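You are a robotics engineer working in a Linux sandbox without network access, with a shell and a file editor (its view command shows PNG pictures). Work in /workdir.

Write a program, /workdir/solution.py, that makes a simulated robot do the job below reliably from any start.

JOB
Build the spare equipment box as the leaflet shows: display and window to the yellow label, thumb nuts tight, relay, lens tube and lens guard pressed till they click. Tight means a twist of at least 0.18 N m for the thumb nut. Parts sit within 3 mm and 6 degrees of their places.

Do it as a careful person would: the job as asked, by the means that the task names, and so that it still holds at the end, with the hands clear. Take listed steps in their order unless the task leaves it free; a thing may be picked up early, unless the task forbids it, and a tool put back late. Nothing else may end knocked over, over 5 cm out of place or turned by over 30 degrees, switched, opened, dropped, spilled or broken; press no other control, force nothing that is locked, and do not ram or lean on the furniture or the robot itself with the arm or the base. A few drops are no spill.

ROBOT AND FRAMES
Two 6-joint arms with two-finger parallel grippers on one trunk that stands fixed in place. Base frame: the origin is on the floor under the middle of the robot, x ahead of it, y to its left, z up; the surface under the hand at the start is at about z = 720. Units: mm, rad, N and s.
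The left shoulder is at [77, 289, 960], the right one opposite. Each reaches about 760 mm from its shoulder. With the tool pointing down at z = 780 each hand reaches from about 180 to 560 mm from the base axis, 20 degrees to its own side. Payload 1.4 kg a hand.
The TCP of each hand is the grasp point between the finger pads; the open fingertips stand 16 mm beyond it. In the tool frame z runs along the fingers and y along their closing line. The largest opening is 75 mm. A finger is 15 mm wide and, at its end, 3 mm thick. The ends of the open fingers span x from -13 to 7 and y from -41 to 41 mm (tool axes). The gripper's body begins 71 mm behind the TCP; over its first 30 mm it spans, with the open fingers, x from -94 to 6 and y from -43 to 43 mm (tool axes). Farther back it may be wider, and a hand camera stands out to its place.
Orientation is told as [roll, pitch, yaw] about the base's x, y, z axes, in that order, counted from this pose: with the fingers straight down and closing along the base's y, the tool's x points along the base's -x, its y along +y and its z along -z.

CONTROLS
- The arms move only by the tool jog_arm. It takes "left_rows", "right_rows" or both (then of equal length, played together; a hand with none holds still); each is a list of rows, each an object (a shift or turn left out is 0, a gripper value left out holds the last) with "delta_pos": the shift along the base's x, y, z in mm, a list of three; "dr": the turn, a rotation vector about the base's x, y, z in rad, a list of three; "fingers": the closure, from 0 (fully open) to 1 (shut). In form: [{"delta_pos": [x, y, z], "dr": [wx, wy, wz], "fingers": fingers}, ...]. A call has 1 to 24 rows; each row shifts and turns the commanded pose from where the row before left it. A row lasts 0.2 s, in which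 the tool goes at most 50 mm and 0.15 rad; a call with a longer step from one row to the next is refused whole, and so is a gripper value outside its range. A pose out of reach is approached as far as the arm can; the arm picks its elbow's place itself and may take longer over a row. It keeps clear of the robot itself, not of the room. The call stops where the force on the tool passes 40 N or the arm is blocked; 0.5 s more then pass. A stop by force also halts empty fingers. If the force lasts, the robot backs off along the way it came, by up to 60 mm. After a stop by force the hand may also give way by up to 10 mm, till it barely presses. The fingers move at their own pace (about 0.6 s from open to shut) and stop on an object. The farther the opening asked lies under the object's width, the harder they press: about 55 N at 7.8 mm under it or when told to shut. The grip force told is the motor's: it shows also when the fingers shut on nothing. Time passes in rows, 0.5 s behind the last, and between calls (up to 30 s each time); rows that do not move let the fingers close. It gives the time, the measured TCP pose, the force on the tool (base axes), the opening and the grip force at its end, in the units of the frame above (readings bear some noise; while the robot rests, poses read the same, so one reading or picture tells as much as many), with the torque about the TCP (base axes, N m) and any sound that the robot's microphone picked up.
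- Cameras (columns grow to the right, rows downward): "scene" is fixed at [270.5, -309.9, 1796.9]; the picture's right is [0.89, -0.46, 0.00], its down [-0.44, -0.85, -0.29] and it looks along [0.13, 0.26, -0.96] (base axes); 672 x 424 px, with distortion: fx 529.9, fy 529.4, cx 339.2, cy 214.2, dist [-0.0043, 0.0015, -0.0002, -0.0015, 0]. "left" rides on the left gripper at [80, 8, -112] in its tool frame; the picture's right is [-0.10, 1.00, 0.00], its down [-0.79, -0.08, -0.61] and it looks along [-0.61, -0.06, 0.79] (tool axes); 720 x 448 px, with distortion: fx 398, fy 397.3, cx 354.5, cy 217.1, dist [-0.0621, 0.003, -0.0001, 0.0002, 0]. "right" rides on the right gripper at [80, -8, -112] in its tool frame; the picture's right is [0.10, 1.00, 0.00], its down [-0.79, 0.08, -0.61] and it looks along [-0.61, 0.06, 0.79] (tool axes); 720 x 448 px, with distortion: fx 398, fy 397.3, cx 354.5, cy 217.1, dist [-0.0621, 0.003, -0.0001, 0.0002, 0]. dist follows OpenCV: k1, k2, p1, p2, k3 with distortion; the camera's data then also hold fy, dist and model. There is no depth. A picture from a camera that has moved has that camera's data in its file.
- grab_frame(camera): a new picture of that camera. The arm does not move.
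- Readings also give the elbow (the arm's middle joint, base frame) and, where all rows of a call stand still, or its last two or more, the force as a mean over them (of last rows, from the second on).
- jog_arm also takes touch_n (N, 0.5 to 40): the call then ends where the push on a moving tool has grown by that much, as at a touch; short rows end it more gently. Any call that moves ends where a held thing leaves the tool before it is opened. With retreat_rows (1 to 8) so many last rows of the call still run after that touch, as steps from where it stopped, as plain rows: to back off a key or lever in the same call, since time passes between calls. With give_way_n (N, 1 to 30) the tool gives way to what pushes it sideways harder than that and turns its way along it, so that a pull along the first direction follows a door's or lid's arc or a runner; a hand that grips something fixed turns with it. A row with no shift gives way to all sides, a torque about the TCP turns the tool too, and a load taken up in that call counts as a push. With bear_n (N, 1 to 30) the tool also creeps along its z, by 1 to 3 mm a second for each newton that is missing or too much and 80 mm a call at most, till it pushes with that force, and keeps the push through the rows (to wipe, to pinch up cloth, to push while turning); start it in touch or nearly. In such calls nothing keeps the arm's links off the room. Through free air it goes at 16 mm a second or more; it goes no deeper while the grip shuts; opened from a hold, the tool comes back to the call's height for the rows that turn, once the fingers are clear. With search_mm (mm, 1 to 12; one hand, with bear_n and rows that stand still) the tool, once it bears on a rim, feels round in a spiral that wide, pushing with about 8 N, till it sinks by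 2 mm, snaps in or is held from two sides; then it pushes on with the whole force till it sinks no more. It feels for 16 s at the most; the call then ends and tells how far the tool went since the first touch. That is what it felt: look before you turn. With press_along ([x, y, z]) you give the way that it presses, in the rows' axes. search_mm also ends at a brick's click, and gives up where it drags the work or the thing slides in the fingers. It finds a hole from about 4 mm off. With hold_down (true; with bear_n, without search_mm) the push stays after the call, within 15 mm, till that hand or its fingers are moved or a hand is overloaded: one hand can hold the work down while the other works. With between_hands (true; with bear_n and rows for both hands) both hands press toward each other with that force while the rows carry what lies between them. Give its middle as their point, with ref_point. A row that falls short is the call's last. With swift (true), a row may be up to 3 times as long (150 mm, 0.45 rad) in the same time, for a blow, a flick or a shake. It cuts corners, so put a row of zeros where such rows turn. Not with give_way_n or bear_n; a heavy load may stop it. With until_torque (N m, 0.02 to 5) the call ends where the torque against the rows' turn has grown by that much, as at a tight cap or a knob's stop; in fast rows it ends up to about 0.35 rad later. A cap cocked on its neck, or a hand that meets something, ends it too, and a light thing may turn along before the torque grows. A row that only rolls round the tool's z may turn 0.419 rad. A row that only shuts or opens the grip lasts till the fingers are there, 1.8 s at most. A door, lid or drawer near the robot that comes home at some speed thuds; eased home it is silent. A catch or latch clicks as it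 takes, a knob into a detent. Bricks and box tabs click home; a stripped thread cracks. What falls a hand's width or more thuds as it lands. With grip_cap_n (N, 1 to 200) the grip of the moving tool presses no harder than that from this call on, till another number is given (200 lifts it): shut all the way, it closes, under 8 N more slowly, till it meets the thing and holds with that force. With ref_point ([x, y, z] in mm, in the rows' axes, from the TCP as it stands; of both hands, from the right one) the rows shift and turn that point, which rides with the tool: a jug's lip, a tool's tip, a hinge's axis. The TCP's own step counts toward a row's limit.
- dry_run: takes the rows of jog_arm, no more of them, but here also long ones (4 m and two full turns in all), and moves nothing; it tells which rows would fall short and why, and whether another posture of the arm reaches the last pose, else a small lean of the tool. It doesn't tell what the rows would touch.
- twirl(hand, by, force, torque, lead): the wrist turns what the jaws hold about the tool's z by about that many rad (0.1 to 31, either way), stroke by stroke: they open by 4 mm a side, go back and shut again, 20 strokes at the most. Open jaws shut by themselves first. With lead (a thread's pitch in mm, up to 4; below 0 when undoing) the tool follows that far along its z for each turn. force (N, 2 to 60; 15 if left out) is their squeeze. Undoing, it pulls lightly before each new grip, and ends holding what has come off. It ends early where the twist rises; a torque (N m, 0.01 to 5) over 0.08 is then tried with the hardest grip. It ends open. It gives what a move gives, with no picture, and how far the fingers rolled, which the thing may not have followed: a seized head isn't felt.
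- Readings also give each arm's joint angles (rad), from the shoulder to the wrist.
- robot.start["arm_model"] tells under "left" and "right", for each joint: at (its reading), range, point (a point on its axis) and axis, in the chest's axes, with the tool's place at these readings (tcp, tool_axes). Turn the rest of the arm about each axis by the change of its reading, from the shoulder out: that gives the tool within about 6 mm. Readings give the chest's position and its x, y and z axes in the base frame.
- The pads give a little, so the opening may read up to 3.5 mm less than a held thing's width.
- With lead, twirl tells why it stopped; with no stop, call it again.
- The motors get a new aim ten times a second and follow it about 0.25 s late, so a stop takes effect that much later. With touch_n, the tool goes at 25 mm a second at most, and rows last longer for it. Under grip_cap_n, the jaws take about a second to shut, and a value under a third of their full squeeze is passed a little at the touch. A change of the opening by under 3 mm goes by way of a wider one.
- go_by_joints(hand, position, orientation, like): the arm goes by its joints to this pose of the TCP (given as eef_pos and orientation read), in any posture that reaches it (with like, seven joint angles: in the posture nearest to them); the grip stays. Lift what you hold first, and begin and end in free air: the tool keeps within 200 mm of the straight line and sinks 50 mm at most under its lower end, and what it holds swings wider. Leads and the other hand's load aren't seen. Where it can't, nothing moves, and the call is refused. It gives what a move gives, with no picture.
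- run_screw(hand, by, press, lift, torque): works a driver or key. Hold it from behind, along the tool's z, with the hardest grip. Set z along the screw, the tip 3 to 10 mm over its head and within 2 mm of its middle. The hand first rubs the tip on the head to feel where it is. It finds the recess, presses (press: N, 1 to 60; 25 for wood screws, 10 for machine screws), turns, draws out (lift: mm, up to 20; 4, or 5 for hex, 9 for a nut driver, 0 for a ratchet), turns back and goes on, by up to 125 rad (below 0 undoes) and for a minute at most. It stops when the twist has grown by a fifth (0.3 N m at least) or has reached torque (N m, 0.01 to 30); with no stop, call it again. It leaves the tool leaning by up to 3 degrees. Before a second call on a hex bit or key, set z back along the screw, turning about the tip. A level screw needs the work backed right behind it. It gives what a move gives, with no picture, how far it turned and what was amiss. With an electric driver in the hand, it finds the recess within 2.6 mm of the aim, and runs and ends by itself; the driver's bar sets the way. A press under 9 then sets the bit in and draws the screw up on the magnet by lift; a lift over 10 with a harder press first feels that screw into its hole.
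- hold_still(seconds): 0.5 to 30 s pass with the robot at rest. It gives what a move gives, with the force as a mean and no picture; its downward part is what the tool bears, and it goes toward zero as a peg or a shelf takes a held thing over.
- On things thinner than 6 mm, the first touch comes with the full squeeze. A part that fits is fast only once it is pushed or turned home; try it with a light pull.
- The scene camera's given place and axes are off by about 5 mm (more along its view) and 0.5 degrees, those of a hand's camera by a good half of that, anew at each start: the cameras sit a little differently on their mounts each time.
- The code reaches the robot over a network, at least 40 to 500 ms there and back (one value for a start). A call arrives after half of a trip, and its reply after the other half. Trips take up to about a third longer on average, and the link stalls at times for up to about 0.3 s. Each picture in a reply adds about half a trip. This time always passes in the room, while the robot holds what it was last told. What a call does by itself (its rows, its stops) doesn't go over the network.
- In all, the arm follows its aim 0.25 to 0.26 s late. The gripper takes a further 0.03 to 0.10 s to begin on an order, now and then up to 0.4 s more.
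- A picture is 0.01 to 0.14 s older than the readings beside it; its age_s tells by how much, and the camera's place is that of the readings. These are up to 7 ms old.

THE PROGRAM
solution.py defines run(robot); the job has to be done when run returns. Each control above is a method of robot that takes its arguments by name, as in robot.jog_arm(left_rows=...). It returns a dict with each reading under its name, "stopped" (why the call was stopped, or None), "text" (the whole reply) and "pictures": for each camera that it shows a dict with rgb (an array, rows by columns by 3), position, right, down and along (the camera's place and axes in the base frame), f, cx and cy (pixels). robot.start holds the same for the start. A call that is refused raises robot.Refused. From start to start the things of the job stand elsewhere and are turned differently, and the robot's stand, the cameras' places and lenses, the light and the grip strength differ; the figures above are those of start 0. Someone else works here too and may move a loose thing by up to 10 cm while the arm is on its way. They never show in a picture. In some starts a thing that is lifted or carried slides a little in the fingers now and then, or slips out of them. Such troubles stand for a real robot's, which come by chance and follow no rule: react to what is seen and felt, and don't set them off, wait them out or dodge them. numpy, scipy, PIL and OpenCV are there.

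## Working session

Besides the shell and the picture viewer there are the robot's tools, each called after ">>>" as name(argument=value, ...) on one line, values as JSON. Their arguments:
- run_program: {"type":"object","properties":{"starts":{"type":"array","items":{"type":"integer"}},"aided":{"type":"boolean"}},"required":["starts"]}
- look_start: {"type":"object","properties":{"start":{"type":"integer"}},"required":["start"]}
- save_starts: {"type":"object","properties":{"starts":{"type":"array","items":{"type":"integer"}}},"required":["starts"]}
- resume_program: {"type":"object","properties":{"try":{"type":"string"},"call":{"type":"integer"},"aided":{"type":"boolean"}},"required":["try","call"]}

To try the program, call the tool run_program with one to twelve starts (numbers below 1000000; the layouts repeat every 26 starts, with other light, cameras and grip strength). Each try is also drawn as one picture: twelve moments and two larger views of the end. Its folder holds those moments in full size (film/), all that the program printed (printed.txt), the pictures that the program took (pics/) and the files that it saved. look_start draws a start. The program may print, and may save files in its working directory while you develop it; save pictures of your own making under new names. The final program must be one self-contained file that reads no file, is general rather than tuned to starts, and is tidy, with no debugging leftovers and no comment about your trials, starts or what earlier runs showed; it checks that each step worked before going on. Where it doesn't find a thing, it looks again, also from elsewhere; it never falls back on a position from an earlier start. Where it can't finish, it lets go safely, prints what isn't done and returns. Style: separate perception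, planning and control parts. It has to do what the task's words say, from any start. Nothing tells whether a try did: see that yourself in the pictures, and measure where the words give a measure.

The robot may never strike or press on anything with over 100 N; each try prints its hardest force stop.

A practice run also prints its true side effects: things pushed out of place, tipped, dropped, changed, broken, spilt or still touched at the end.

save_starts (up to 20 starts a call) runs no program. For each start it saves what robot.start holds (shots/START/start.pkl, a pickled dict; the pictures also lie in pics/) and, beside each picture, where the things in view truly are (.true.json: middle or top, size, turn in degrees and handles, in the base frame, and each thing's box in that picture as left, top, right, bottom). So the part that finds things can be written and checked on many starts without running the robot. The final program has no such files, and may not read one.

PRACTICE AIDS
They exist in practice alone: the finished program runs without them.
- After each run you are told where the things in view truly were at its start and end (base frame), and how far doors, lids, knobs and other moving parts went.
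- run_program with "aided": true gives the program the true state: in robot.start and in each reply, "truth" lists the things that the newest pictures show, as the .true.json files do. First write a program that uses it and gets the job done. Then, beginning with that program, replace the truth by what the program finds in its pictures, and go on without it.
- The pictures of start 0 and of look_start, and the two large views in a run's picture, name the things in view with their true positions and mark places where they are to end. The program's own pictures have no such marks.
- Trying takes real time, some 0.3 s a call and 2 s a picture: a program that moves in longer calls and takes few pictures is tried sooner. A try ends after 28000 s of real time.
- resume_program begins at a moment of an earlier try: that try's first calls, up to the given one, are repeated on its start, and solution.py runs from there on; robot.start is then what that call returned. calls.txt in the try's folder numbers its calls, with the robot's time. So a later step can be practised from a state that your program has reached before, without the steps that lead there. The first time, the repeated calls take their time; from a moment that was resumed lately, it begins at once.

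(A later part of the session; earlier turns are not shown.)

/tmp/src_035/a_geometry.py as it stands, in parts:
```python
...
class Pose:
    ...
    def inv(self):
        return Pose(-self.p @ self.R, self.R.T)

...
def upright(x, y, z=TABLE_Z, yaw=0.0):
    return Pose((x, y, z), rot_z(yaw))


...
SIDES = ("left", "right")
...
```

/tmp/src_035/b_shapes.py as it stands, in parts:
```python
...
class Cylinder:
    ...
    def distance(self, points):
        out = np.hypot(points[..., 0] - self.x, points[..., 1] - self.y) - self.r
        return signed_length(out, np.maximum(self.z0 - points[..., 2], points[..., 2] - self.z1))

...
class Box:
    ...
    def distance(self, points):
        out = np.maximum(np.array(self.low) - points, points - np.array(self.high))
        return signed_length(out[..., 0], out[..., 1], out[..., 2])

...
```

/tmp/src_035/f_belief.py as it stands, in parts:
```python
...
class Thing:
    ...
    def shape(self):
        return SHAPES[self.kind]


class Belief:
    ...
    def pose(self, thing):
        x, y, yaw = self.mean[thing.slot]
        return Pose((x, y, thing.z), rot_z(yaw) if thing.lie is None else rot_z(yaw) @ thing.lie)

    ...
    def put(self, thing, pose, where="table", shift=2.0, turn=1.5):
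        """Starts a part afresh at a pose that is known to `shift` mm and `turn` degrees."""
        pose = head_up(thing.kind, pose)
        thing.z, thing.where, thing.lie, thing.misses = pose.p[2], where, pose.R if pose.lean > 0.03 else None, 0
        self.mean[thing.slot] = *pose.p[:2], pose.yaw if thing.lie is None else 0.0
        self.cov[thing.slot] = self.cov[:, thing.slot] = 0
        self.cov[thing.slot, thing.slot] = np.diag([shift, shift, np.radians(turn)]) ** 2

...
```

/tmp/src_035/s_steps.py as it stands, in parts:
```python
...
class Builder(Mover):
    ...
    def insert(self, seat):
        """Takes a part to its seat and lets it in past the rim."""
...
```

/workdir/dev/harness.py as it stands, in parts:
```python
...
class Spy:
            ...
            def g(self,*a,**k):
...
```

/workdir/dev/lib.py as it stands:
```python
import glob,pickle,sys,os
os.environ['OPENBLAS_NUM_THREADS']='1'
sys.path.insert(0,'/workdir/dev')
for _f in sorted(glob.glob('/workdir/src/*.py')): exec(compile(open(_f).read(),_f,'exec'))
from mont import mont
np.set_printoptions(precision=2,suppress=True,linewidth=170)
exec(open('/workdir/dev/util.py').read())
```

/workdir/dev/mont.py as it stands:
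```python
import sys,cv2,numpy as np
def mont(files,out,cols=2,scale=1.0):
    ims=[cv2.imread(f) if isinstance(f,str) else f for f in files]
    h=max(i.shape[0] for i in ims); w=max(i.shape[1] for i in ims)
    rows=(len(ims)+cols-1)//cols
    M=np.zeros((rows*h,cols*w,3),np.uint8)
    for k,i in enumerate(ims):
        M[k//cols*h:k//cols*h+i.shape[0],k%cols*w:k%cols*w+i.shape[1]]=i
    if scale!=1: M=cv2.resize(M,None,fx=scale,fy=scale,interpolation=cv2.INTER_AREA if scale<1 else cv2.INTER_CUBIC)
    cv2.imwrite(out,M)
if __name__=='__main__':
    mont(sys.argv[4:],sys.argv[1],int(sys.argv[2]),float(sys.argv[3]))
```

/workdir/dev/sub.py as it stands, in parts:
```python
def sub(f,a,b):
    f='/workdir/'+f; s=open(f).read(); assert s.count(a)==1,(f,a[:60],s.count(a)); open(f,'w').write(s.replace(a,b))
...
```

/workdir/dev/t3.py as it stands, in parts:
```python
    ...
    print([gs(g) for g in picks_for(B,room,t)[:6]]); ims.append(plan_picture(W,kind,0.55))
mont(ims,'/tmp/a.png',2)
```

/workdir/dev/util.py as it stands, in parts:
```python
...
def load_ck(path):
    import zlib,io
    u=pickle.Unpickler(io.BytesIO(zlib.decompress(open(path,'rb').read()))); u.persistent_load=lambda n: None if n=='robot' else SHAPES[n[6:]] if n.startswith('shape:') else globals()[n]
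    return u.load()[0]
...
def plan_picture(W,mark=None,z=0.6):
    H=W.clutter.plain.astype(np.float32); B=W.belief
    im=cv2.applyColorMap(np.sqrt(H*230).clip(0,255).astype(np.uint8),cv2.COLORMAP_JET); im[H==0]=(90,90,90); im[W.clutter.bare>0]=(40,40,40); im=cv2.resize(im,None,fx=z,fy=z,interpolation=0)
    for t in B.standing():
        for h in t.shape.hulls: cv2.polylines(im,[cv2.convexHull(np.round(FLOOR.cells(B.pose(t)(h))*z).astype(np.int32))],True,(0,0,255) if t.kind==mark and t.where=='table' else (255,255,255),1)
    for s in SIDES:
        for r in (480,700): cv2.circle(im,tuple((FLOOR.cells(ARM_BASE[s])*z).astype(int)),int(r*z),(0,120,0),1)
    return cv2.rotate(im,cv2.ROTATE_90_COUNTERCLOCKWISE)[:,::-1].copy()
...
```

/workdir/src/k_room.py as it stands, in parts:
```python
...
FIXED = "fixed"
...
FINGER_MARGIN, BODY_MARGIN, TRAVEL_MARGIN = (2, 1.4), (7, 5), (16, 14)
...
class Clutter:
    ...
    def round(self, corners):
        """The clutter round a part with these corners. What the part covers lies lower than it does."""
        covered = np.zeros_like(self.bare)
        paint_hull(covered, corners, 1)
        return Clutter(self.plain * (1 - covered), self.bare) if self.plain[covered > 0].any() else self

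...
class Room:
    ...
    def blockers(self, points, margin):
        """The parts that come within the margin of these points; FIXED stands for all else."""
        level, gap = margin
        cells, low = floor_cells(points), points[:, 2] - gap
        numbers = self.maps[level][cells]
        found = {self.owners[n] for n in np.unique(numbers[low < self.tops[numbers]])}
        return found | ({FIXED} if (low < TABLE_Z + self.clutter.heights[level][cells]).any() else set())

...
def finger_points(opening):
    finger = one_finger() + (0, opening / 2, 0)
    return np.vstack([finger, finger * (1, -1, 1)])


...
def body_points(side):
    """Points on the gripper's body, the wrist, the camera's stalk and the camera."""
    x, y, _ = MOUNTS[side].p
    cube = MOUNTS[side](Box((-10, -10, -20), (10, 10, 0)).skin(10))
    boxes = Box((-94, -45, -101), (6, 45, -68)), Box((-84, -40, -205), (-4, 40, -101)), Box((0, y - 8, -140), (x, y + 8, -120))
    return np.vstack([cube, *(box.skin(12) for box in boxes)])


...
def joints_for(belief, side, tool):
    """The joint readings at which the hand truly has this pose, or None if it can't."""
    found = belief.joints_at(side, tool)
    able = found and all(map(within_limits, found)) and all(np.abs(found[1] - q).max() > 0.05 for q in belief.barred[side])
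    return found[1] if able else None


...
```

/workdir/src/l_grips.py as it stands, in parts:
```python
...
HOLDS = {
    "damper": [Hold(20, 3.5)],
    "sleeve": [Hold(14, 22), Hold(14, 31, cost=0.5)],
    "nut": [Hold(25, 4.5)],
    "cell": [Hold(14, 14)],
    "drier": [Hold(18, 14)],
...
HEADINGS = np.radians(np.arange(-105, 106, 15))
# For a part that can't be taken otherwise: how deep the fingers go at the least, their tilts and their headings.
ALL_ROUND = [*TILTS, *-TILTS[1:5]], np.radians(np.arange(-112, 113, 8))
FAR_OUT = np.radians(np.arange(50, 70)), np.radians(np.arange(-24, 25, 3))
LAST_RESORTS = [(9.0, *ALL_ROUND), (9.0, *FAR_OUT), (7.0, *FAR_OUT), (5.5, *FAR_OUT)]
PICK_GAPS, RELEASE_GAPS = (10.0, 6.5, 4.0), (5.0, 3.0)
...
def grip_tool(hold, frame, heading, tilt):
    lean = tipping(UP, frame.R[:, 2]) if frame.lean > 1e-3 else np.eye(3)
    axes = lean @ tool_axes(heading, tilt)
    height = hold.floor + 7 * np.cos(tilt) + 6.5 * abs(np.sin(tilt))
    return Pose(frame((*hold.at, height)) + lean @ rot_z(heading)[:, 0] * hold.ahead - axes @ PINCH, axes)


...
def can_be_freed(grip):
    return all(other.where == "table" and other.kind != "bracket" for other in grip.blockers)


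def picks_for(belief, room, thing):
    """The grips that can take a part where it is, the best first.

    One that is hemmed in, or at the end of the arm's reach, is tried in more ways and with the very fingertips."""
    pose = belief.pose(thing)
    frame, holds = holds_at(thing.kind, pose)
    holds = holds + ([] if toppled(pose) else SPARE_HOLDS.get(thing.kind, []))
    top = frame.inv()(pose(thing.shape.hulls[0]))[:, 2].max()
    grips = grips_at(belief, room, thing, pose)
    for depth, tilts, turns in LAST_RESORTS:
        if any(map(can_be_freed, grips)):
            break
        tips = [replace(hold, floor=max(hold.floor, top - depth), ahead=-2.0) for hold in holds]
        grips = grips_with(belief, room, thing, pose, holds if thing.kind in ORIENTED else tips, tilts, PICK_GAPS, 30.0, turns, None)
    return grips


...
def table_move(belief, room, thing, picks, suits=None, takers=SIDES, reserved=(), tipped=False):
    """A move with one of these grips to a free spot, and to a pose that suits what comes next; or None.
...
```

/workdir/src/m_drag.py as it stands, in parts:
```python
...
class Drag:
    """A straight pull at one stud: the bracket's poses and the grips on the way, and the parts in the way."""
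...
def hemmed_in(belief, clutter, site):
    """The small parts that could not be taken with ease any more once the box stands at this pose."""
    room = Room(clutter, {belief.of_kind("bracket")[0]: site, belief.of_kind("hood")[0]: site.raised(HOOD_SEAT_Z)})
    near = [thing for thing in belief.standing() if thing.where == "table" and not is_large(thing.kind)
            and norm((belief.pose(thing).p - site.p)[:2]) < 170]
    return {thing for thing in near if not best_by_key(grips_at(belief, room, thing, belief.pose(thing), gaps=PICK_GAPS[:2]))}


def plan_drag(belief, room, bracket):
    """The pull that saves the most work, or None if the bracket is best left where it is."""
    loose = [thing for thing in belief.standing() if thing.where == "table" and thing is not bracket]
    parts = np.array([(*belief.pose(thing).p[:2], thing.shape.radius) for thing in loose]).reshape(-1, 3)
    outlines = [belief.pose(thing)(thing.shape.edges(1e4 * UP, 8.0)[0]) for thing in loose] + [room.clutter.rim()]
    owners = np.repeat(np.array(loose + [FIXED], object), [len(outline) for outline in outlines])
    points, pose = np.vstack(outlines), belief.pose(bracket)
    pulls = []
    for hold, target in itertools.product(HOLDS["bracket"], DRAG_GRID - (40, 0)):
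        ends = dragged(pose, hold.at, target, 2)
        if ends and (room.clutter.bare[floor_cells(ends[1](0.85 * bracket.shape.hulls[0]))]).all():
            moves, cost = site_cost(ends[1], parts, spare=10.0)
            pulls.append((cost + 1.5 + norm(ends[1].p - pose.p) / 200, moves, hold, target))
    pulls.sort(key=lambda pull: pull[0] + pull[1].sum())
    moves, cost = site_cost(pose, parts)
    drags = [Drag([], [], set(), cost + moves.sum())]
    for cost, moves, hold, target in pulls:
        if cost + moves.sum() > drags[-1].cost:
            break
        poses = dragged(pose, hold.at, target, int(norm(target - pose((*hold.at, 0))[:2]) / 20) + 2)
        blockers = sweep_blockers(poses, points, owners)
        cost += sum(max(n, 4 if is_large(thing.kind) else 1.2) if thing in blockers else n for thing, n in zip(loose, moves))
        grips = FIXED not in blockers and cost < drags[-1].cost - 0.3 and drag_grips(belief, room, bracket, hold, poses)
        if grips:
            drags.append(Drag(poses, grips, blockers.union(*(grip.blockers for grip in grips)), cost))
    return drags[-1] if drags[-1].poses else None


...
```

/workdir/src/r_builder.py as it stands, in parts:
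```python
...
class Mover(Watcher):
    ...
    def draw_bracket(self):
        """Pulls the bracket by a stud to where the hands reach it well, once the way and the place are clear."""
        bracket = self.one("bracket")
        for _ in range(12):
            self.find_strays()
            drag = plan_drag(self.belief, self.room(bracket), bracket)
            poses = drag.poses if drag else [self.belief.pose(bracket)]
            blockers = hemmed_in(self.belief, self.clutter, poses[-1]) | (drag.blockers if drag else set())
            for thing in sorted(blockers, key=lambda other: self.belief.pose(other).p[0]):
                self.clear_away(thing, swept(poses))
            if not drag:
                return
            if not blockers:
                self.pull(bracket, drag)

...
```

```bash
cd /workdir; python dev/verify.py 039 2>&1 | tail -15; grep -h -A22 " pull bracket" runs/03[3459]_*/log.txt | grep -E "pull bracket|adopt bracket" | cut -c1-130
```

```text
039_start157 18 bad {} sounds ['snap', 'snap', 'snap'] twists [0.38, 0.41, 0.41, 0.52, 0.48, 0.5, 0.41, 0.57]
039_start158 0 bad {} sounds [] twists []
039_start162 18 bad {} sounds ['snap', 'snap', 'snap'] twists [0.53, 0.37, 0.43, 0.44, 0.49, 0.47, 0.53, 0.45]
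039_start164 16 bad {} sounds ['snap', 'snap', 'snap'] twists [0.43, 0.4, 0.45, 0.5, 0.48, 0.46, 0.51, 0.53]
039_start165 15 bad {} sounds ['snap', 'snap', 'snap'] twists [0.38, 0.41, 0.42, 0.45, 0.48, 0.53, 0.6, 0.55]
039_start167 15 bad {} sounds ['snap', 'snap', 'snap'] twists [0.43, 0.49, 0.46, 0.45, 0.46, 0.57, 0.54, 0.48]
039_start168 15 bad {} sounds ['snap', 'snap', 'snap'] twists [0.38, 0.43, 0.42, 0.47, 0.52, 0.47, 0.45, 0.52]
039_start170 15 bad {} sounds ['snap', 'snap', 'snap'] twists [0.5, 0.42, 0.42, 0.43, 0.52, 0.46, 0.51, 0.54]
039_start171 16 bad {} sounds ['snap', 'snap', 'snap'] twists [0.47, 0.45, 0.49, 0.45, 0.51, 0.47, 0.47, 0.5]
039_start175 15 bad {} sounds ['snap', 'snap', 'snap'] twists [0.38, 0.37, 0.44, 0.43, 0.49, 0.5, 0.49, 0.52]
039_start180 16 bad {} sounds ['snap', 'snap', 'snap'] twists [0.5, 0.4, 0.54, 0.44, 0.45, 0.51, 0.52, 0.53]
[163 344s]  pull bracket#0 Drag(P([517.7  12.4 720. ] y91)->P([321.2 -22.8 720. ] y45) G(right w5 t10 h31 o25 c0.5 at[478. -47. 76
[180 398s]    adopt bracket#0 P([338.9 -16.4 720. ] y-144) [pic pic]
[170 285s]  pull bracket#0 Drag(P([615.7 -41.3 720. ] y175)->P([338.3  -9.  720. ] y-149) G(right w5 t28 h31 o25 c1.5 at[559.   2.
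[127 232s]  pull bracket#0 Drag(P([630.9 -80.  720. ] y-89)->P([386.2 -94.3 720. ] y-30) G(right w5 t28 h28 o25 c1.5 at[587. -24. 
[156 315s]  pull bracket#0 Drag(P([400.3 -98.9 720. ] y-41)->P([343.6 -41.5 720. ] y-67) G(left w5 t0 h5 o25 c0.3 at[331. -91. 763
[173 357s]    adopt bracket#0 P([353.9 -54.  720. ] y-63) [pic pic]
[189 414s]  pull bracket#0 Drag(P([354.2 -53.8 720. ] y-64)->P([346.3 -42.4 720. ] y-57) G(right w5 t0 h46 o25 c0.0 at[365.  16. 7
[104 199s]  pull bracket#0 Drag(P([498.7  32.7 720. ] y-89)->P([338.4  13.  720. ] y-34) G(left w5 t0 h-43 o25 c0.0 at[458.  89. 7
[120 238s]    adopt bracket#0 P([348.4  13.8 720. ] y155) [pic pic]
[146 246s]  pull bracket#0 Drag(P([598.2 -17.6 720. ] y-145)->P([321.7  17.4 720. ] y137) G(right w5 t20 h23 o25 c1.1 at[571. -85.
[133 278s]  pull bracket#0 Drag(P([499.6  18.5 720. ] y-90)->P([338.2  18.3 720. ] y-140) G(right w5 t0 h93 o25 c0.3 at[460. -39. 
[156 352s]  pull bracket#0 Drag(P([349.3  13.6 720. ] y-150)->P([336.5  27.5 720. ] y-159) G(left w5 t0 h-22 o25 c0.1 at[280.  19.
[112 193s]  pull bracket#0 Drag(P([606.7  12.4 720. ] y-175)->P([338.4  14.2 720. ] y-144) G(left w5 t20 h-27 o25 c1.1 at[543.  48
[129 234s]    adopt bracket#0 P([342.   26.5 720. ] y-127) [pic pic]
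[143 288s]  pull bracket#0 Drag(P([342.   26.5 720. ] y-127)->P([331.2  11.1 720. ] y-119) G(left w5 t0 h-69 o25 c0.1 at[275.   4.
[129 229s]  pull bracket#0 Drag(P([555.5 -74.6 720. ] y-85)->P([320.7 -19.4 720. ] y-158) G(right w5 t0 h95 o25 c0.4 at[ 521. -136
[150 260s]  pull bracket#0 Drag(P([531.5   6.2 720. ] y-90)->P([338.5  12.4 720. ] y-145) G(right w5 t10 h15 o25 c0.5 at[490. -52.
[172 324s]  pull bracket#0 Drag(P([346.2  10.8 720. ] y-154)->P([330.9  16.6 720. ] y-166) G(left w5 t0 h-54 o25 c0.0 at[312. -51.
[110 177s]  pull bracket#0 Drag(P([ 533.7 -159.8  720. ] y-87)->P([ 418.4 -183.4  720. ] y-37) G(right w5 t10 h24 o25 c0.6 at[ 490
[125 210s]    adopt bracket#0 P([ 427.9 -188.1  720. ] y138) [pic pic]
[181 294s]  pull bracket#0 Drag(P([ 427.7 -188.1  720. ] y-42)->P([303.9 -67.7 720. ] y-77) G(right w5 t10 h22 o25 c0.6 at[ 357. -
[126 208s]  pull bracket#0 Drag(P([579.1 -68.1 720. ] y90)->P([ 400.4 -131.1  720. ] y159) G(right w5 t20 h31 o25 c1.1 at[536. -12
[142 242s]    adopt bracket#0 P([ 409.9 -141.5  720. ] y-32) [pic pic]
[160 276s]  pull bracket#0 Drag(P([ 410.  -141.3  720. ] y148)->P([323.1 -14.6 720. ] y158) G(right w5 t0 h35 o25 c0.0 at[382. -77
[94 193s]  pull bracket#0 Drag(P([ 531.6 -149.3  720. ] y-92)->P([ 417.5 -159.4  720. ] y-44) G(right w5 t10 h26 o25 c0.5 at[492. 
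[109 226s]    adopt bracket#0 P([ 424.7 -165.5  720. ] y-51) [pic pic]
[146 292s]  pull bracket#0 Drag(P([ 424.9 -165.5  720. ] y-51)->P([306.8 -64.3 720. ] y-74) G(right w5 t10 h27 o25 c0.5 at[ 356. -
[183 317s]  pull bracket#0 Drag(P([512.3 -96.6 720. ] y-93)->P([348.8 -31.6 720. ] y-58) G(right w5 t0 h107 o25 c0.4 at[475. -36. 
[126 205s]  pull bracket#0 Drag(P([ 562.  -134.3  720. ] y-88)->P([ 418.4 -161.9  720. ] y-33) G(right w5 t10 h26 o25 c0.5 at[519.
[141 236s]    adopt bracket#0 P([ 439.7 -163.7  720. ] y-38) [pic pic]
[204 349s]  pull bracket#0 Drag(P([ 439.6 -163.8  720. ] y-38)->P([321.1 -50.4 720. ] y-76) G(right w5 t10 h24 o25 c0.5 at[ 368. -
[148 257s]  pull bracket#0 Drag(P([525.9  -0.7 720. ] y-88)->P([337.6 -41.4 720. ] y-26) G(left w5 t10 h-45 o25 c0.5 at[483.  57. 
[133 235s]  pull bracket#0 Drag(P([559.4 -32.3 720. ] y-148)->P([338.3  -9.1 720. ] y141) G(right w5 t20 h23 o25 c1.1 at[529. -98.
[158 242s]  pull bracket#0 Drag(P([ 630.8 -134.   720. ] y-75)->P([ 414.8 -205.6  720. ] y-16) G(right w5 t28 h22 o25 c1.5 at[574.
[174 274s]    adopt bracket#0 P([ 424.5 -209.8  720. ] y-21) [pic pic]
[149 288s]  pull bracket#0 Drag(P([538.2   3.2 720. ] y-85)->P([338.3  24.1 720. ] y-149) G(right w5 t10 h14 o25 c0.5 at[503. -59.
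[174 367s]  pull bracket#0 Drag(P([351.2  24.8 720. ] y-158)->P([336.7  28.5 720. ] y-158) G(left w5 t0 h-34 o25 c0.0 at[283.  40.
[190 406s]    adopt bracket#0 P([350.1  25.2 720. ] y-157) [pic pic]
[162 331s]  pull bracket#0 Drag(P([ 599.4 -132.3  720. ] y-180)->P([316.8 -31.6 720. ] y122) G(right w5 t10 h15 o25 c0.5 at[ 541. 
[128 207s]  pull bracket#0 Drag(P([631.3 -80.5 720. ] y-89)->P([386.2 -94.4 720. ] y-30) G(right w5 t28 h28 o25 c1.5 at[587. -25. 
[152 265s]  pull bracket#0 Drag(P([411.8 -96.1 720. ] y-41)->P([344.9 -39.5 720. ] y-65) G(left w5 t0 h-129 o25 c0.5 at[341. -88. 
[184 354s]  pull bracket#0 Drag(P([355.1 -51.8 720. ] y-63)->P([344.  -40.9 720. ] y-66) G(right w5 t0 h65 o25 c0.0 at[294. -18. 7
[152 304s]  pull bracket#0 Drag(P([528.7 -41.5 720. ] y-90)->P([353.9 -28.8 720. ] y-42) G(left w5 t10 h-48 o25 c0.6 at[488.  17. 
[169 347s]    adopt bracket#0 P([361.6 -26.8 720. ] y148) [pic pic]
[179 381s]  pull bracket#0 Drag(P([361.8 -26.6 720. ] y-32)->P([348.8 -31.2 720. ] y-43) G(right w5 t0 h17 o25 c0.0 at[390. -91. 7
[126 195s]  pull bracket#0 Drag(P([ 562.2 -135.2  720. ] y-88)->P([ 418.4 -162.1  720. ] y-33) G(right w5 t10 h26 o25 c0.5 at[519.
[141 223s]    adopt bracket#0 P([ 428.4 -168.9  720. ] y139) [pic pic]
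[170 342s]  pull bracket#0 Drag(P([526.1  -0.3 720. ] y-88)->P([337.6 -41.3 720. ] y-26) G(left w5 t10 h-45 o25 c0.5 at[483.  57. 
[129 233s]  pull bracket#0 Drag(P([555.1 -74.3 720. ] y-85)->P([320.8 -19.3 720. ] y-158) G(right w5 t0 h95 o25 c0.4 at[ 521. -135
[158 251s]  pull bracket#0 Drag(P([ 630.9 -134.2  720. ] y-75)->P([ 414.8 -205.6  720. ] y-16) G(right w5 t28 h22 o25 c1.5 at[574.
[173 282s]    adopt bracket#0 P([ 459.3 -195.3  720. ] y-23) [pic pic]
[177 299s]  pull bracket#0 Drag(P([ 459.3 -195.3  720. ] y-23)->P([ 434.6 -222.2  720. ] y-48) G(right w5 t0 h6 o25 c0.0 at[ 498. 
[194 337s]    adopt bracket#0 P([ 438.4 -226.   720. ] y136) [pic pic]
[134 244s]  pull bracket#0 Drag(P([ 509.6 -195.8  720. ] y173)->P([336.1 -35.5 720. ] y103) G(right w5 t10 h-4 o25 c0.5 at[ 446. -
[111 195s]  pull bracket#0 Drag(P([524.  -42.2 720. ] y-96)->P([338.3 -40.7 720. ] y-38) G(left w5 t10 h-33 o25 c0.5 at[489.  20. 
[145 250s]  pull bracket#0 Drag(P([643.5 -13.4 720. ] y119)->P([338.5 -20.7 720. ] y34) G(right w5 t35 h21 o25 c1.8 at[632. -85. 7
[126 249s]  pull bracket#0 Drag(P([514.8  32.5 720. ] y-98)->P([334.6 -29.  720. ] y-126) G(left w5 t10 h-23 o25 c0.6 at[466. -19.
[114 201s]  pull bracket#0 Drag(P([516.  -27.2 720. ] y-75)->P([338.4 -23.4 720. ] y-37) G(left w5 t0 h-110 o25 c0.5 at[462.  18. 
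[171 285s]  pull bracket#0 Drag(P([615.9 -41.2 720. ] y175)->P([338.3  -9.  720. ] y-149) G(right w5 t28 h31 o25 c1.5 at[559.   2.
[197 360s]  pull bracket#0 Drag(P([343.1 -18.3 720. ] y-162)->P([333.9  -3.7 720. ] y-150) G(right w5 t0 h91 o25 c0.2 at[386.  38.
[113 210s]  pull bracket#0 Drag(P([498.7  32.9 720. ] y-89)->P([338.4  13.  720. ] y-34) G(left w5 t0 h-43 o25 c0.0 at[458.  90. 7
[129 247s]    adopt bracket#0 P([346.1  16.2 720. ] y-25) [pic pic]
[146 258s]  pull bracket#0 Drag(P([597.7 -18.2 720. ] y-145)->P([321.6  17.3 720. ] y137) G(right w5 t20 h23 o25 c1.1 at[571. -85.
[133 256s]  pull bracket#0 Drag(P([ 560.2 -114.6  720. ] y-21)->P([348.6 -16.2 720. ] y11) G(right w5 t20 h28 o25 c1.1 at[518. -58
[147 316s]  pull bracket#0 Drag(P([529.  -41.7 720. ] y-90)->P([353.9 -28.8 720. ] y-42) G(left w5 t10 h-48 o25 c0.6 at[488.  17. 
[164 359s]    adopt bracket#0 P([363.  -28.5 720. ] y-33) [pic pic]
[172 389s]  pull bracket#0 Drag(P([363.  -28.5 720. ] y-33)->P([338.3 -32.  720. ] y-31) G(right w5 t0 h19 o25 c0.1 at[293. -30. 7
[126 196s]  pull bracket#0 Drag(P([ 561.7 -133.7  720. ] y-88)->P([ 418.4 -161.7  720. ] y-33) G(right w5 t10 h26 o25 c0.5 at[519.
[141 225s]    adopt bracket#0 P([ 431.4 -167.3  720. ] y-40) [pic pic]
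[131 220s]  pull bracket#0 Drag(P([499.7  18.  720. ] y-90)->P([338.2  18.2 720. ] y-140) G(right w5 t0 h93 o25 c0.3 at[460. -39. 
[152 276s]  pull bracket#0 Drag(P([351.9   8.8 720. ] y-152)->P([331.8  15.7 720. ] y-167) G(left w5 t0 h-54 o25 c0.0 at[320. -54.
[114 193s]  pull bracket#0 Drag(P([606.   12.8 720. ] y-175)->P([338.4  14.2 720. ] y-144) G(left w5 t20 h-27 o25 c1.1 at[542.  49
[131 230s]    adopt bracket#0 P([344.2  25.9 720. ] y54) [pic pic]
[141 257s]  pull bracket#0 Drag(P([344.4  25.9 720. ] y-126)->P([331.3  11.  720. ] y-119) G(left w5 t0 h-69 o25 c0.1 at[278.   2.
[157 292s]    adopt bracket#0 P([334.3  13.9 720. ] y-122) [pic pic]
[150 263s]  pull bracket#0 Drag(P([531.6   6.2 720. ] y-90)->P([338.5  12.4 720. ] y-145) G(right w5 t10 h15 o25 c0.5 at[490. -52.
[172 325s]  pull bracket#0 Drag(P([344.8  12.6 720. ] y-154)->P([330.1  17.3 720. ] y-165) G(left w5 t0 h-54 o25 c0.0 at[310. -49.
[110 171s]  pull bracket#0 Drag(P([ 534.2 -159.7  720. ] y-87)->P([ 418.4 -183.4  720. ] y-37) G(right w5 t10 h24 o25 c0.6 at[ 491
[125 198s]    adopt bracket#0 P([ 427.5 -189.6  720. ] y-44) [pic pic]
[185 290s]  pull bracket#0 Drag(P([ 427.3 -189.5  720. ] y-44)->P([303.5 -68.1 720. ] y-78) G(right w5 t10 h22 o25 c0.6 at[ 357. -
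[127 238s]  pull bracket#0 Drag(P([578.9 -68.2 720. ] y90)->P([ 400.4 -131.1  720. ] y159) G(right w5 t20 h31 o25 c1.1 at[536. -12
[143 272s]    adopt bracket#0 P([ 410.7 -141.   720. ] y-30) [pic pic]
[162 304s]  pull bracket#0 Drag(P([ 410.8 -141.   720. ] y150)->P([323.4 -14.4 720. ] y159) G(right w5 t0 h35 o25 c0.0 at[381. -77
[126 204s]  pull bracket#0 Drag(P([514.8  32.3 720. ] y-98)->P([334.6 -29.  720. ] y-126) G(left w5 t10 h-23 o25 c0.6 at[466. -19.
```

```bash
cd /workdir; sed -n 60,140p dev/util.py; cat > /tmp/t1.py <<'E'
exec(open('/workdir/dev/lib.py').read())
import time
b=load_ck('runs/039_start158/ck/0062_survey.z')
print(type(b), [ (i,t.kind,np.round(b.belief.pose(t).p[:2])) for i,t in enumerate(b.belief.things)])
E
python /tmp/t1.py; grep -E "put_down|adopt" runs/039_start158/log.txt | cut -c1-200
```

```text
def crop(P,X,r,out=64):
    u=P.project(X); h=r*P.focal[0]/P.pose.inv()(X)[2]
    g=np.stack(np.meshgrid(np.linspace(-h,h,out),np.linspace(-h,h,out)),-1)+u
    return P.colours(g).astype(np.uint8)[...,::-1].copy()
def set_tables(Ps):
    for side in SIDES:
        c=table_colour([P for P in Ps if P.camera==side])
        for P in Ps:
            if P.camera==side: P.table=c
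def load_looks(run):
    out=[]; f=open(f'/workdir/runs/{run}/looks.pkl','rb')
    while True:
        u=pickle.Unpickler(f); u.persistent_load=lambda n: None if n=='robot' else SHAPES[n[6:]] if n.startswith('shape:') else globals()[n]
        try: out.append(u.load())
        except EOFError: return out
def look_pic(l):
    P=Picture.__new__(Picture); P.side,P.opening,P.joints=l['side'],l['opening'],l['joints']; P.rgb=cv2.imdecode(l['rgb'],1)
    P.focal,P.centre,P.dist=l['lens']; P.read,P.pose,P.tool,P.table=l['read'],l['pose'],l['tool'],l['table']
    P.free=np.ones(P.rgb.shape[:2],np.uint8); mask_gripper(P,l['mount']); return P
def load_ck(path):
    import zlib,io
    u=pickle.Unpickler(io.BytesIO(zlib.decompress(open(path,'rb').read()))); u.persistent_load=lambda n: None if n=='robot' else SHAPES[n[6:]] if n.startswith('shape:') else globals()[n]
    return u.load()[0]
def mapped(s):
    st,_,Ps,T,S=survey_pics(s); B=Belief(); poses,B.mean,th=pickle.load(open(f'/workdir/dev/cache/map{s}.pkl','rb'))
    for P in Ps: B.aim(P)
    set_tables(Ps)
    for P,(p,R) in zip(Ps,poses): P.pose=Pose(p,R)
    for t,(k,w,z) in zip(B.things,th): t.where,t.z=w,z
    return B,Ps,T
def plan_picture(W,mark=None,z=0.6):
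    H=W.clutter.plain.astype(np.float32); B=W.belief
    im=cv2.applyColorMap(np.sqrt(H*230).clip(0,255).astype(np.uint8),cv2.COLORMAP_JET); im[H==0]=(90,90,90); im[W.clutter.bare>0]=(40,40,40); im=cv2.resize(im,None,fx=z,fy=z,interpolation=0)
    for t in B.standing():
        for h in t.shape.hulls: cv2.polylines(im,[cv2.convexHull(np.round(FLOOR.cells(B.pose(t)(h))*z).astype(np.int32))],True,(0,0,255) if t.kind==mark and t.where=='table' else (255,255,255),1)
    for s in SIDES:
        for r in (480,700): cv2.circle(im,tuple((FLOOR.cells(ARM_BASE[s])*z).astype(int)),int(r*z),(0,120,0),1)
    return cv2.rotate(im,cv2.ROTATE_90_COUNTERCLOCKWISE)[:,::-1].copy()
def real_survey(run,first=0,n=30):
    "pictures of a scan as the program had them, and the truth"
    L=load_looks(run)[first:first+n]; Ps=[look_pic(l) for l in L]; T=[]; B=Belief()
    for l in L:
        for t in l['truth']:
            if t['name'] in NAMES and not any(k[0]==NAMES[t['name']] and norm(k[1].p[:2]-t['centre'][:2])<3 for k in T):
                T.append((NAMES[t['name']],upright(t['centre'][0],t['centre'][1],t['foot_top_z'][0],np.radians(t['yaw']))))
    for P in Ps: B.aim(P)
    tc={side:table_colour([p for p in Ps if p.side==side]) for side in SIDES}
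    for P in Ps: P.table=tc[P.side]
    return B,Ps,T
<class '__main__.Builder'> [(0, 'bracket', array([598., -18.])), (1, 'damper', array([333.,  13.])), (2, 'damper', array([ 327., -100.])), (3, 'damper', array([373., 285.])), (4, 'damper', array([324., 280.])), (5, 'plate', array([597., 250.])), (6, 'gauge', array([ 598., -363.])), (7, 'relay', array([ 283., -182.])), (8, 'cell', array([538., 113.])), (9, 'drier', array([405.,  45.])), (10, 'tube', array([437., 290.])), (11, 'sleeve', array([447., 237.])), (12, 'sleeve', array([485., 117.])), (13, 'sleeve', array([648., 136.])), (14, 'sleeve', array([453.,   4.])), (15, 'hood', array([ 573., -215.])), (16, 'nut', array([ 524., -413.])), (17, 'nut', array([ 432., -108.])), (18, 'nut', array([ 436., -159.])), (19, 'nut', array([411.,  -9.])), (20, 'guard', array([441., 187.]))]
[72 151s]   put_down M(damper#1 G(right w20 t0 h49 o40 c0.0 at[334.  14. 740.] ) -> P([ 362. -188.  720.] y-29) h20)
[89 178s]   put_down M(drier#9 G(left w18 t0 h-36 o38 c0.1 at[406.  45. 750.] ) -> P([362. 196. 720.] y17) h-19)
[105 197s]   put_down M(nut#19 G(left w25 t0 h19 o45 c0.4 at[412.  -9. 740.] ) -> P([398. 352. 720.] y-25) h-6)
[123 226s]   put_down M(nut#17 G(right w25 t0 h27 o45 c0.0 at[ 432. -108.  740.] ) -> P([ 434. -236.  720.] y-18) h10)
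[139 247s]   put_down M(sleeve#14 G(right w14 t0 h98 o34 c0.3 at[453.   4. 758.] ) -> P([ 338. -248.  720.] y-87) h11)
[168 312s]   adopt bracket#0 P([331.8   2.6 720. ] y120) [pic pic]
[181 350s]   adopt damper#2 P([ 319.6 -102.   720. ] y0) [pic pic]
```

```bash
cd /workdir; ls runs/039_start158/pics | tail -8; cat src/q_watcher.py
```

```text
198_right.json
198_right.png
204_left.json
204_left.png
209_right.json
209_right.png
213_left.json
213_left.png
# ======================================================================================
# Control: moving about and looking
# ======================================================================================

# Tool poses as polar_tool takes them: bearing, radius, height, tilt, roll.
PARK = (-0.9, *DRAWN_IN)
SURVEY_VIEWS = [(-1.0, 260, 970, 0, 0.3), (-0.65, 230, 980, 0, 0), (-0.3, 215, 950, -0.2, 0), (0.15, 230, 980, 0, 0),
                (0.5, 215, 950, -0.2, 0), (0.95, 230, 980, 0, 0), (0.9, 330, 930, 0.3, 0.6), (0.6, 380, 950, 0.25, 0),
                (0.6, 420, 910, 0, -1.3), (0.55, 520, 900, 0.55, 0), (0.1, 520, 900, 0.55, 0), (0.15, 420, 910, 0, 1.3),
                (0.1, 380, 950, 0.25, 0), (-0.35, 520, 900, 0.55, 0), (-0.45, 380, 950, 0.25, 0)]


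class Watcher:
    """Both hands and what their cameras have learnt of the table."""

    def __init__(self, robot):
        self.belief = Belief()
        self.hands = {side: Hand(robot, side, self.belief) for side in SIDES}
        self.clutter, self.table_colours, self.scans = Clutter(*np.zeros((2, *FLOOR.size[::-1]), np.uint8)), {}, 0

    def one(self, kind):
        return self.belief.of_kind(kind)[0]

    def room(self, without=None):
        clutter = self.clutter.round(self.belief.pose(without)(without.shape.corners)) if without else self.clutter
        return Room(clutter, {thing: self.belief.pose(thing) for thing in self.belief.standing([without])})

    def travel(self, hand, goal, opening=None):
        """Takes one hand to a pose in free air, with the other hand out of the way."""
        for other in self.hands.values():
            if other is not hand:
                self.park(other)
        self.cross(hand, goal, opening)

    def route(self, hand, goal, opening=None):
        load = hand.load(hand.thing.shape.skin) if hand.thing else ()
        return plan_route(self.belief, self.room(), hand.side, hand.tool, goal, max(hand.opening, opening or 0), load)

    def cross(self, hand, goal, opening=None):
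        legs = self.route(hand, goal, opening)
        if legs is None:
            raise Trouble("there is no clear way for the arm")
        for ends, stop in legs:
            hand.travel(ends, stop, opening)

    def park(self, hand):
        if not hand.parked:
            self.cross(hand, polar_tool(hand.side, *PARK))
            hand.parked = True

    def look(self, hand, ignored=()):
        """Takes a picture and learns from it; a second one if it agrees badly. Gives it and each seen part's score."""
        for last in (False, True):
            picture, kept = hand.picture(), (self.belief.mean.copy(), self.belief.cov.copy())
            picture.table = self.table_colours.get(hand.side)
            held = [(hand.thing.shape, picture.pose @ hand.seen_load)] if hand.thing else []
            scores = self.belief.observe(picture, held, ignored)
            if last or overall(scores) > 0.3 or sum(count for _, count in scores.values()) < 50:
                break
            self.belief.mean, self.belief.cov = kept
            self.belief.shake(hand.side, 3)
        for thing, (score, count) in scores.items():
            thing.misses = 0 if score > 0.4 else thing.misses + (score < 0.2 and count > 25)
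        if hand.thing:
            hand.seen_load = picture.pose.inv() @ follow_load(picture, hand.thing.shape, picture.pose @ hand.seen_load).pose
        return picture, scores

    def confirm(self, hand, thing):
        """Gives a picture that shows a part where it is believed to be, or within some millimetres of that."""
        for least in (0.3, 0.36):
            picture, scores = self.look(hand)
            score, count = scores.get(thing, (0, 0))
            if score > least or count < 10:
                return picture
            self.belief.loosen(self.belief.assembly() if thing.kind == "bracket" else [thing], 2.0, 1.5)
        thing.misses = DOUBTED
        raise Trouble(f"the {thing.kind} is not where it was")

    def looks_from(self, views, ignored=()):
        """Takes a picture from each free viewpoint to which there is a clear way, as far as pictures are asked for."""
        for side, tool in views:
            if not self.room().hand_blockers(side, tool, 0) and self.route(self.hands[side], tool):
                self.travel(self.hands[side], tool, 0)
                yield self.look(self.hands[side], ignored)[0]

    def scan(self):
        """Pictures of the whole table from both hands, each time from somewhat other bearings."""
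        turn, self.scans = 0.15 * np.sin(2.0 * self.scans), self.scans + 1
        return list(self.looks_from((side, polar_tool(side, bearing + turn, *rest)) for side in SIDES for bearing, *rest in SURVEY_VIEWS))

    def survey(self):
        """Learns the hands' errors, the places of the parts and what else stands on the table."""
        for _ in range(3):
            pictures = self.scan()
            self.table_colours = {side: table_colour([p for p in pictures if p.side == side]) for side in SIDES}
            for picture in pictures:
                picture.table = self.table_colours[picture.side]
            if map_table(self.belief, pictures):
                break
        else:
            raise Trouble("the bracket is not to be found")
        self.clutter = Clutter(*clutter_map(pictures, self.belief.placed(self.belief.standing())))
        for thing in self.belief.standing():
            self.face(thing, pictures)
        if any(thing.where == "lost" for thing in self.belief.things):
            self.search_table()
            self.clutter = Clutter(*clutter_map(pictures, self.belief.placed(self.belief.standing())))

    def search_table(self):
        """Looks over the whole table again for the parts that are lost."""
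        lost = [thing for thing in self.belief.things if thing.where == "lost"]
        pictures = self.scan()
        for thing in lost:
            fit = locate(self.belief, pictures, thing, WHOLE_TABLE, LOW_LEVELS)
            if fit.weight > FOUND:
                self.adopt(thing, fit.pose, pictures)

    def seek(self, thing, radius=110.0):
        """Looks for a part round the place where it was, from several sides, and else all over the table."""
        centre, pictures = footing(thing.kind, self.belief.pose(thing)), []
        grid = Grid(centre[:2] - radius - thing.shape.radius, centre[:2] + radius + thing.shape.radius)
        ignored = self.belief.assembly() if thing.kind == "bracket" else [thing]
        views = viewpoints(self.belief, centre) + viewpoints(self.belief, centre, 390.0, (0.45, -0.45, 0.0))
        for picture in self.looks_from(views[:5], ignored):
            pictures.append(picture)
            if len(pictures) > 1:
                fit = locate(self.belief, pictures, thing, grid, levels_near(self.belief, thing), seats_for(self.belief, thing))
                if fit.weight > (0.5 if len(pictures) < 4 else FOUND):
                    return self.adopt(thing, fit.pose, pictures)
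        thing.where, thing.misses = "lost", 0
        self.search_table()

    def adopt(self, thing, pose, pictures):
        """Takes a part to be at a pose where these pictures show it. The bracket takes along what is built on it."""
        old = self.belief.pose(thing)
        if thing.kind == "bracket":
            self.belief.move_assembly(upright(*pose.p, old.yaw + wrap(pose.yaw - old.yaw, np.pi)))
        else:
            self.belief.put(thing, right_way_round(pictures, thing.kind, pose, old, self.belief.placed(self.belief.standing([thing]))))
        self.belief.observe(pictures[-1])
        self.face(thing, pictures)

    def face(self, thing, pictures):
        """Makes sure on which side a part has its front, if it has one, and looks from there if need be."""
        def evidence_in(some):
            return front_evidence(list(some), thing.kind, self.belief.pose(thing), self.belief.placed(self.belief.standing([thing])))

        if thing.kind in FRONTS and thing.lie is None:
            evidence = evidence_in(pictures)
            for view in side_views(self.belief, self.belief.pose(thing))[:5]:
                if abs(evidence) < 1.5:
                    evidence += evidence_in(self.looks_from([view]))
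            if abs(evidence) < 0.5:
                thing.misses = DOUBTED
            elif evidence < 0:
                self.belief.turn_round(thing)

    def find_strays(self):
        """Seeks each loose part that has fallen or has failed to show where it was believed to be."""
        for thing in self.belief.things:
            if thing.where in ("lost", "table") and thing.misses >= DOUBTED:
                self.seek(thing)
        self.need("bracket")

    def need(self, kind):
        """Makes sure that a loose part of this kind is known."""
        for thing in sorted(self.belief.of_kind(kind), key=lambda thing: thing.where != "table"):
            if thing.where == "lost":
                self.seek(thing)
            if thing.where == "table":
                return
        raise Trouble(f"the {kind} is not to be found")
```

```bash
cd /workdir; cat > /tmp/setup158.py <<'E'
exec(open('/workdir/dev/lib.py').read())
import time
b=load_ck('runs/039_start158/ck/0062_survey.z'); B=b.belief; T=B.things
for i,(x,y) in {1:(362,-188),9:(362,196),19:(398,352),17:(434,-236),14:(338,-248),2:(319.6,-102)}.items(): B.put(T[i],upright(x,y))
B.put(T[0],upright(331.8,2.6,720,np.radians(120)))
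E
cat > /tmp/t1.py <<'E'
exec(open('/tmp/setup158.py').read())
print(B.pose(T[0]).inv()(B.pose(T[2]).p))
t=time.time(); g=picks_for(B,b.room(T[2]),T[2]); print(len(g),time.time()-t)
room=b.room(T[2]); pose=B.pose(T[2]); hold=replace(HOLDS['damper'][0],floor=5.7,ahead=-2.0)
for side in SIDES:
  for h in range(-180,181,15):
    tool=grip_tool(hold,pose,np.radians(h),0)
    print(side,h,joints_for(B,side,tool) is not None,[getattr(o,'kind',o) for o in room.blockers(tool(finger_points(28)),FINGER_MARGIN)],[getattr(o,'kind',o) for o in room.blockers(tool(body_points(side)),BODY_MARGIN)])
cv2.imwrite('/tmp/a.png',plan_picture(b,'damper',1.0))
E
python /tmp/t1.py
```

```text
[-84.49  62.87   0.  ]
90 0.3540029525756836
left -180 False ['bracket'] ['bracket']
left -165 True ['bracket'] ['bracket']
left -150 True ['bracket'] []
left -135 True ['bracket'] []
left -120 True ['bracket'] []
left -105 True ['bracket'] []
left -90 True ['bracket'] []
left -75 True ['bracket'] []
left -60 True ['bracket'] []
left -45 True ['bracket'] []
left -30 True ['bracket'] ['bracket']
left -15 True ['bracket'] ['bracket']
left 0 True ['bracket'] ['bracket']
left 15 True ['bracket'] ['bracket']
left 30 True ['bracket'] ['bracket']
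left 45 True ['bracket'] ['bracket']
left 60 True ['bracket'] ['bracket']
left 75 False ['bracket'] ['bracket']
left 90 False ['bracket'] ['bracket']
left 105 False ['bracket'] ['bracket']
left 120 False ['bracket'] ['bracket']
left 135 False ['bracket'] ['bracket']
left 150 False ['bracket'] ['bracket']
left 165 False ['bracket'] ['bracket']
left 180 False ['bracket'] ['bracket']
right -180 False ['bracket'] ['bracket']
right -165 False ['bracket'] ['bracket']
right -150 False ['bracket'] []
right -135 False ['bracket'] []
right -120 False ['bracket'] []
right -105 False ['bracket'] []
right -90 False ['bracket'] []
right -75 True ['bracket'] []
right -60 True ['bracket'] []
right -45 True ['bracket'] []
right -30 True ['bracket'] ['bracket']
right -15 True ['bracket'] ['bracket']
right 0 True ['bracket'] ['bracket']
right 15 True ['bracket'] ['bracket']
right 30 True ['bracket'] ['bracket']
right 45 True ['bracket'] ['bracket']
right 60 True ['bracket'] ['bracket']
right 75 True ['bracket'] ['bracket']
right 90 True ['bracket'] ['bracket']
right 105 True ['bracket'] ['bracket']
right 120 True ['bracket'] ['bracket']
right 135 True ['bracket'] ['bracket']
right 150 True ['bracket'] ['bracket']
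right 165 False ['bracket'] ['bracket']
right 180 False ['bracket'] ['bracket']
```

View /workdir/runs/039_start158/pics/209_right.png

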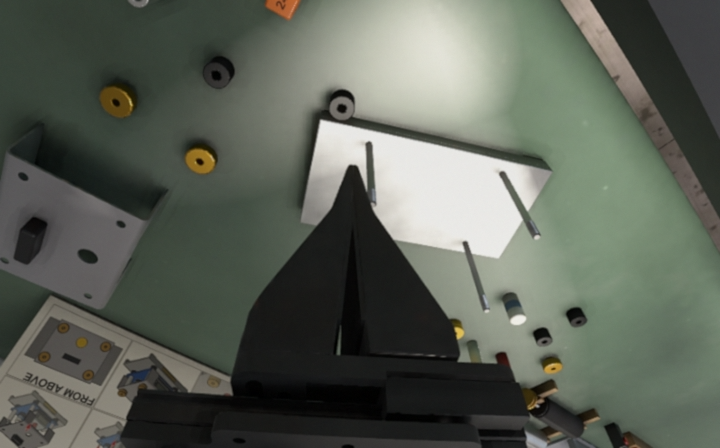

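```bash
cd /workdir; cat > /tmp/e.py <<'E'
import sys; sys.path.insert(0,'/workdir/dev')
from sub import sub
sub('src/l_grips.py','''# For a part that can't be taken otherwise: how deep the fingers go at the least, their tilts and their headings.''',
'''# For a part that can't be taken otherwise: how deep the fingers go at the least, how far ahead, their tilts and their headings.''')
sub('src/l_grips.py','''LAST_RESORTS = [(9.0, *ALL_ROUND), (9.0, *FAR_OUT), (7.0, *FAR_OUT), (5.5, *FAR_OUT)]''',
'''LAST_RESORTS = [(9.0, ahead, *ALL_ROUND) for ahead in (-2.0, 3.0)] + [(depth, -2.0, *FAR_OUT) for depth in (9.0, 7.0, 5.5)]''')
sub('src/l_grips.py','''    for depth, tilts, turns in LAST_RESORTS:''','''    for depth, ahead, tilts, turns in LAST_RESORTS:''')
sub('src/l_grips.py','''top - depth), ahead=-2.0) for hold''','''top - depth), ahead=ahead) for hold''')
sub('src/m_drag.py','''def plan_drag(belief, room, bracket):
    """The pull that saves the most work, or None if the bracket is best left where it is."""
    loose =''','''def plan_drag(belief, room, bracket, wedged):
    """The pull that saves the most work and frees the wedged parts, or None if the bracket is best left where it is."""
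    def crowding(there):
        return 20 * sum(bracket.shape.distance(there.inv()(belief.pose(thing)(thing.shape.corners))).min() < 30 for thing in wedged)

    loose =''')
sub('src/m_drag.py','''            pulls.append((cost + 1.5 + norm''','''            pulls.append((cost + crowding(ends[1]) + 1.5 + norm''')
sub('src/m_drag.py','''    drags = [Drag([], [], set(), cost + moves.sum())]''','''    drags = [Drag([], [], set(), cost + crowding(pose) + moves.sum())]''')
sub('src/m_drag.py','''        grips = FIXED not in blockers and cost''','''        grips = blockers.isdisjoint([FIXED, *wedged]) and cost''')
sub('src/r_builder.py','''            drag = plan_drag(self.belief, self.room(bracket), bracket)
            poses = drag.poses if drag else [self.belief.pose(bracket)]
            blockers = hemmed_in(self.belief, self.clutter, poses[-1]) | (drag.blockers if drag else set())
''','''            wedged = {thing for thing in hemmed_in(self.belief, self.clutter, self.belief.pose(bracket))
                      if not any(map(can_be_freed, picks_for(self.belief, self.room(thing), thing)))}
            drag = plan_drag(self.belief, self.room(bracket), bracket, wedged)
            poses = drag.poses if drag else [self.belief.pose(bracket)]
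            blockers = (hemmed_in(self.belief, self.clutter, poses[-1]) | (drag.blockers if drag else set())) - wedged
''')
E
python /tmp/e.py; cat > /tmp/t1.py <<'E'
exec(open('/tmp/setup158.py').read())
t=time.time(); g=picks_for(B,b.room(T[2]),T[2]); print(len(g),time.time()-t)
for x in g[:3]: print(x.side,x.hold,np.degrees([x.tilt,x.heading]),x.opening,x.blockers and 1,x.cost)
m=table_move(B,b.room(T[2]),T[2],g); print(m and m.pose.p)
t=time.time(); d=plan_drag(B,b.room(T[0]),T[0],{T[2]}); print(time.time()-t)
if d: print(d.poses[-1].p,np.degrees(d.poses[-1].yaw),d.grips[0].side,d.grips[0].hold,[o.kind for o in d.blockers],d.cost)
t=time.time(); print([o.kind for o in hemmed_in(B,b.clutter,B.pose(T[0]))],time.time()-t)
E
python /tmp/t1.py
```

```text
90 0.2892606258392334
left Hold(width=20, floor=3.5, across=None, at=(0.0, 0.0), cost=0.0, ahead=0.0) [   0.   -147.15] 40.0 set() 0.7372145332049009
right Hold(width=20, floor=3.5, across=None, at=(0.0, 0.0), cost=0.0, ahead=0.0) [ 0.   37.33] 40.0 1 10.024356098164796
right Hold(width=20, floor=3.5, across=None, at=(0.0, 0.0), cost=0.0, ahead=0.0) [ 0.   52.33] 40.0 1 10.037220012803182
[ 254. -104.  720.]
0.8834929466247559
[311.71  38.52 720.  ] 134.15922048447558 left Hold(width=5, floor=27, across=None, at=(58.0, -40.0), cost=0.0, ahead=0.0) [] 6.705801489451962
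['damper'] 0.18242406845092773
```

```bash
cd /workdir; cat > /tmp/t1.py <<'E'
exec(open('/tmp/setup158.py').read())
for at in [(-84.5,61.5),(-40,61.5),(0,61.5),(60,61.5),(109,0),(-109,0),(-60,-61.5),(0,-61.5),(80,-61.5)]:
    B.put(T[2],upright(*B.pose(T[0])((*at,0))[:2]))
    t=time.time(); g=picks_for(B,b.room(T[2]),T[2]); x=g[0] if g else None
    print(at,len(g),round(time.time()-t,1),x and (x.side,x.hold.ahead,np.degrees([x.tilt,x.heading]),x.opening,can_be_freed(x)))
    d=plan_drag(B,b.room(T[0]),T[0],{T[2]})
    if d: print('    ',d.poses[-1].p,np.degrees(d.poses[-1].yaw),d.grips[0].side,[o.kind for o in d.blockers],d.cost)
E
python /tmp/t1.py; cat dev/mm.sh
```

```text
(-84.5, 61.5) 479 4.7 ('left', 3.0, array([   0.  , -144.98]), 40.0, True)
     [330.28  53.57 720.  ] 123.19198206419598 left [] 20.25494047511456
(-40, 61.5) 434 4.5 ('left', 3.0, array([   0.  , -144.67]), 40.0, True)
     [330.58  69.56 720.  ] 123.43889604131492 left [] 20.334848480882627
(0, 61.5) 390 3.8 ('left', 3.0, array([  10.  , -152.34]), 40.0, True)
     [372.67   1.54 720.  ] 90.66223059248031 left [] 20.204433645817915
(60, 61.5) 0 3.7 None
     [355.02  10.12 720.  ] 103.82416530570048 left [] 6.6220277522676785
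(109, 0) 380 3.5 ('right', 3.0, array([  0.  , 117.31]), 40.0, True)
     [294.72 -50.81 720.  ] 102.3037523650605 left [] 6.82508651946829
(-109, 0) 564 4.1 ('right', 3.0, array([  0.  , -55.46]), 40.0, True)
     [308.47  33.87 720.  ] 108.68477750078216 left [] 6.695067605477739
(-60, -61.5) 614 3.2 ('right', 3.0, array([ 0. , 30.4]), 40.0, True)
     [309.09  -2.16 720.  ] 103.73480410432191 left [] 6.616041522958401
(0, -61.5) 632 3.6 ('right', 3.0, array([ 0.  , 29.72]), 40.0, True)
     [291.54   6.31 720.  ] 90.45225051654357 left [] 6.702149965702975
(80, -61.5) 589 4.0 ('left', 3.0, array([ 0. , 29.3]), 40.0, True)
     [321.48 -15.7  720.  ] 135.8528002566455 left [] 6.605029851090044
#!/bin/bash
# mm.sh exp opts -- starts : two mock processes
exp=$1; shift; opts=(); while [ "$1" != "--" ]; do opts+=("$1"); shift; done; shift
cd /workdir; printf '%s\n' "$@" | xargs -P2 -I{} python dev/m.py $exp "${opts[@]}" {} 2>&1 | stdbuf -oL cut -c1-330
```

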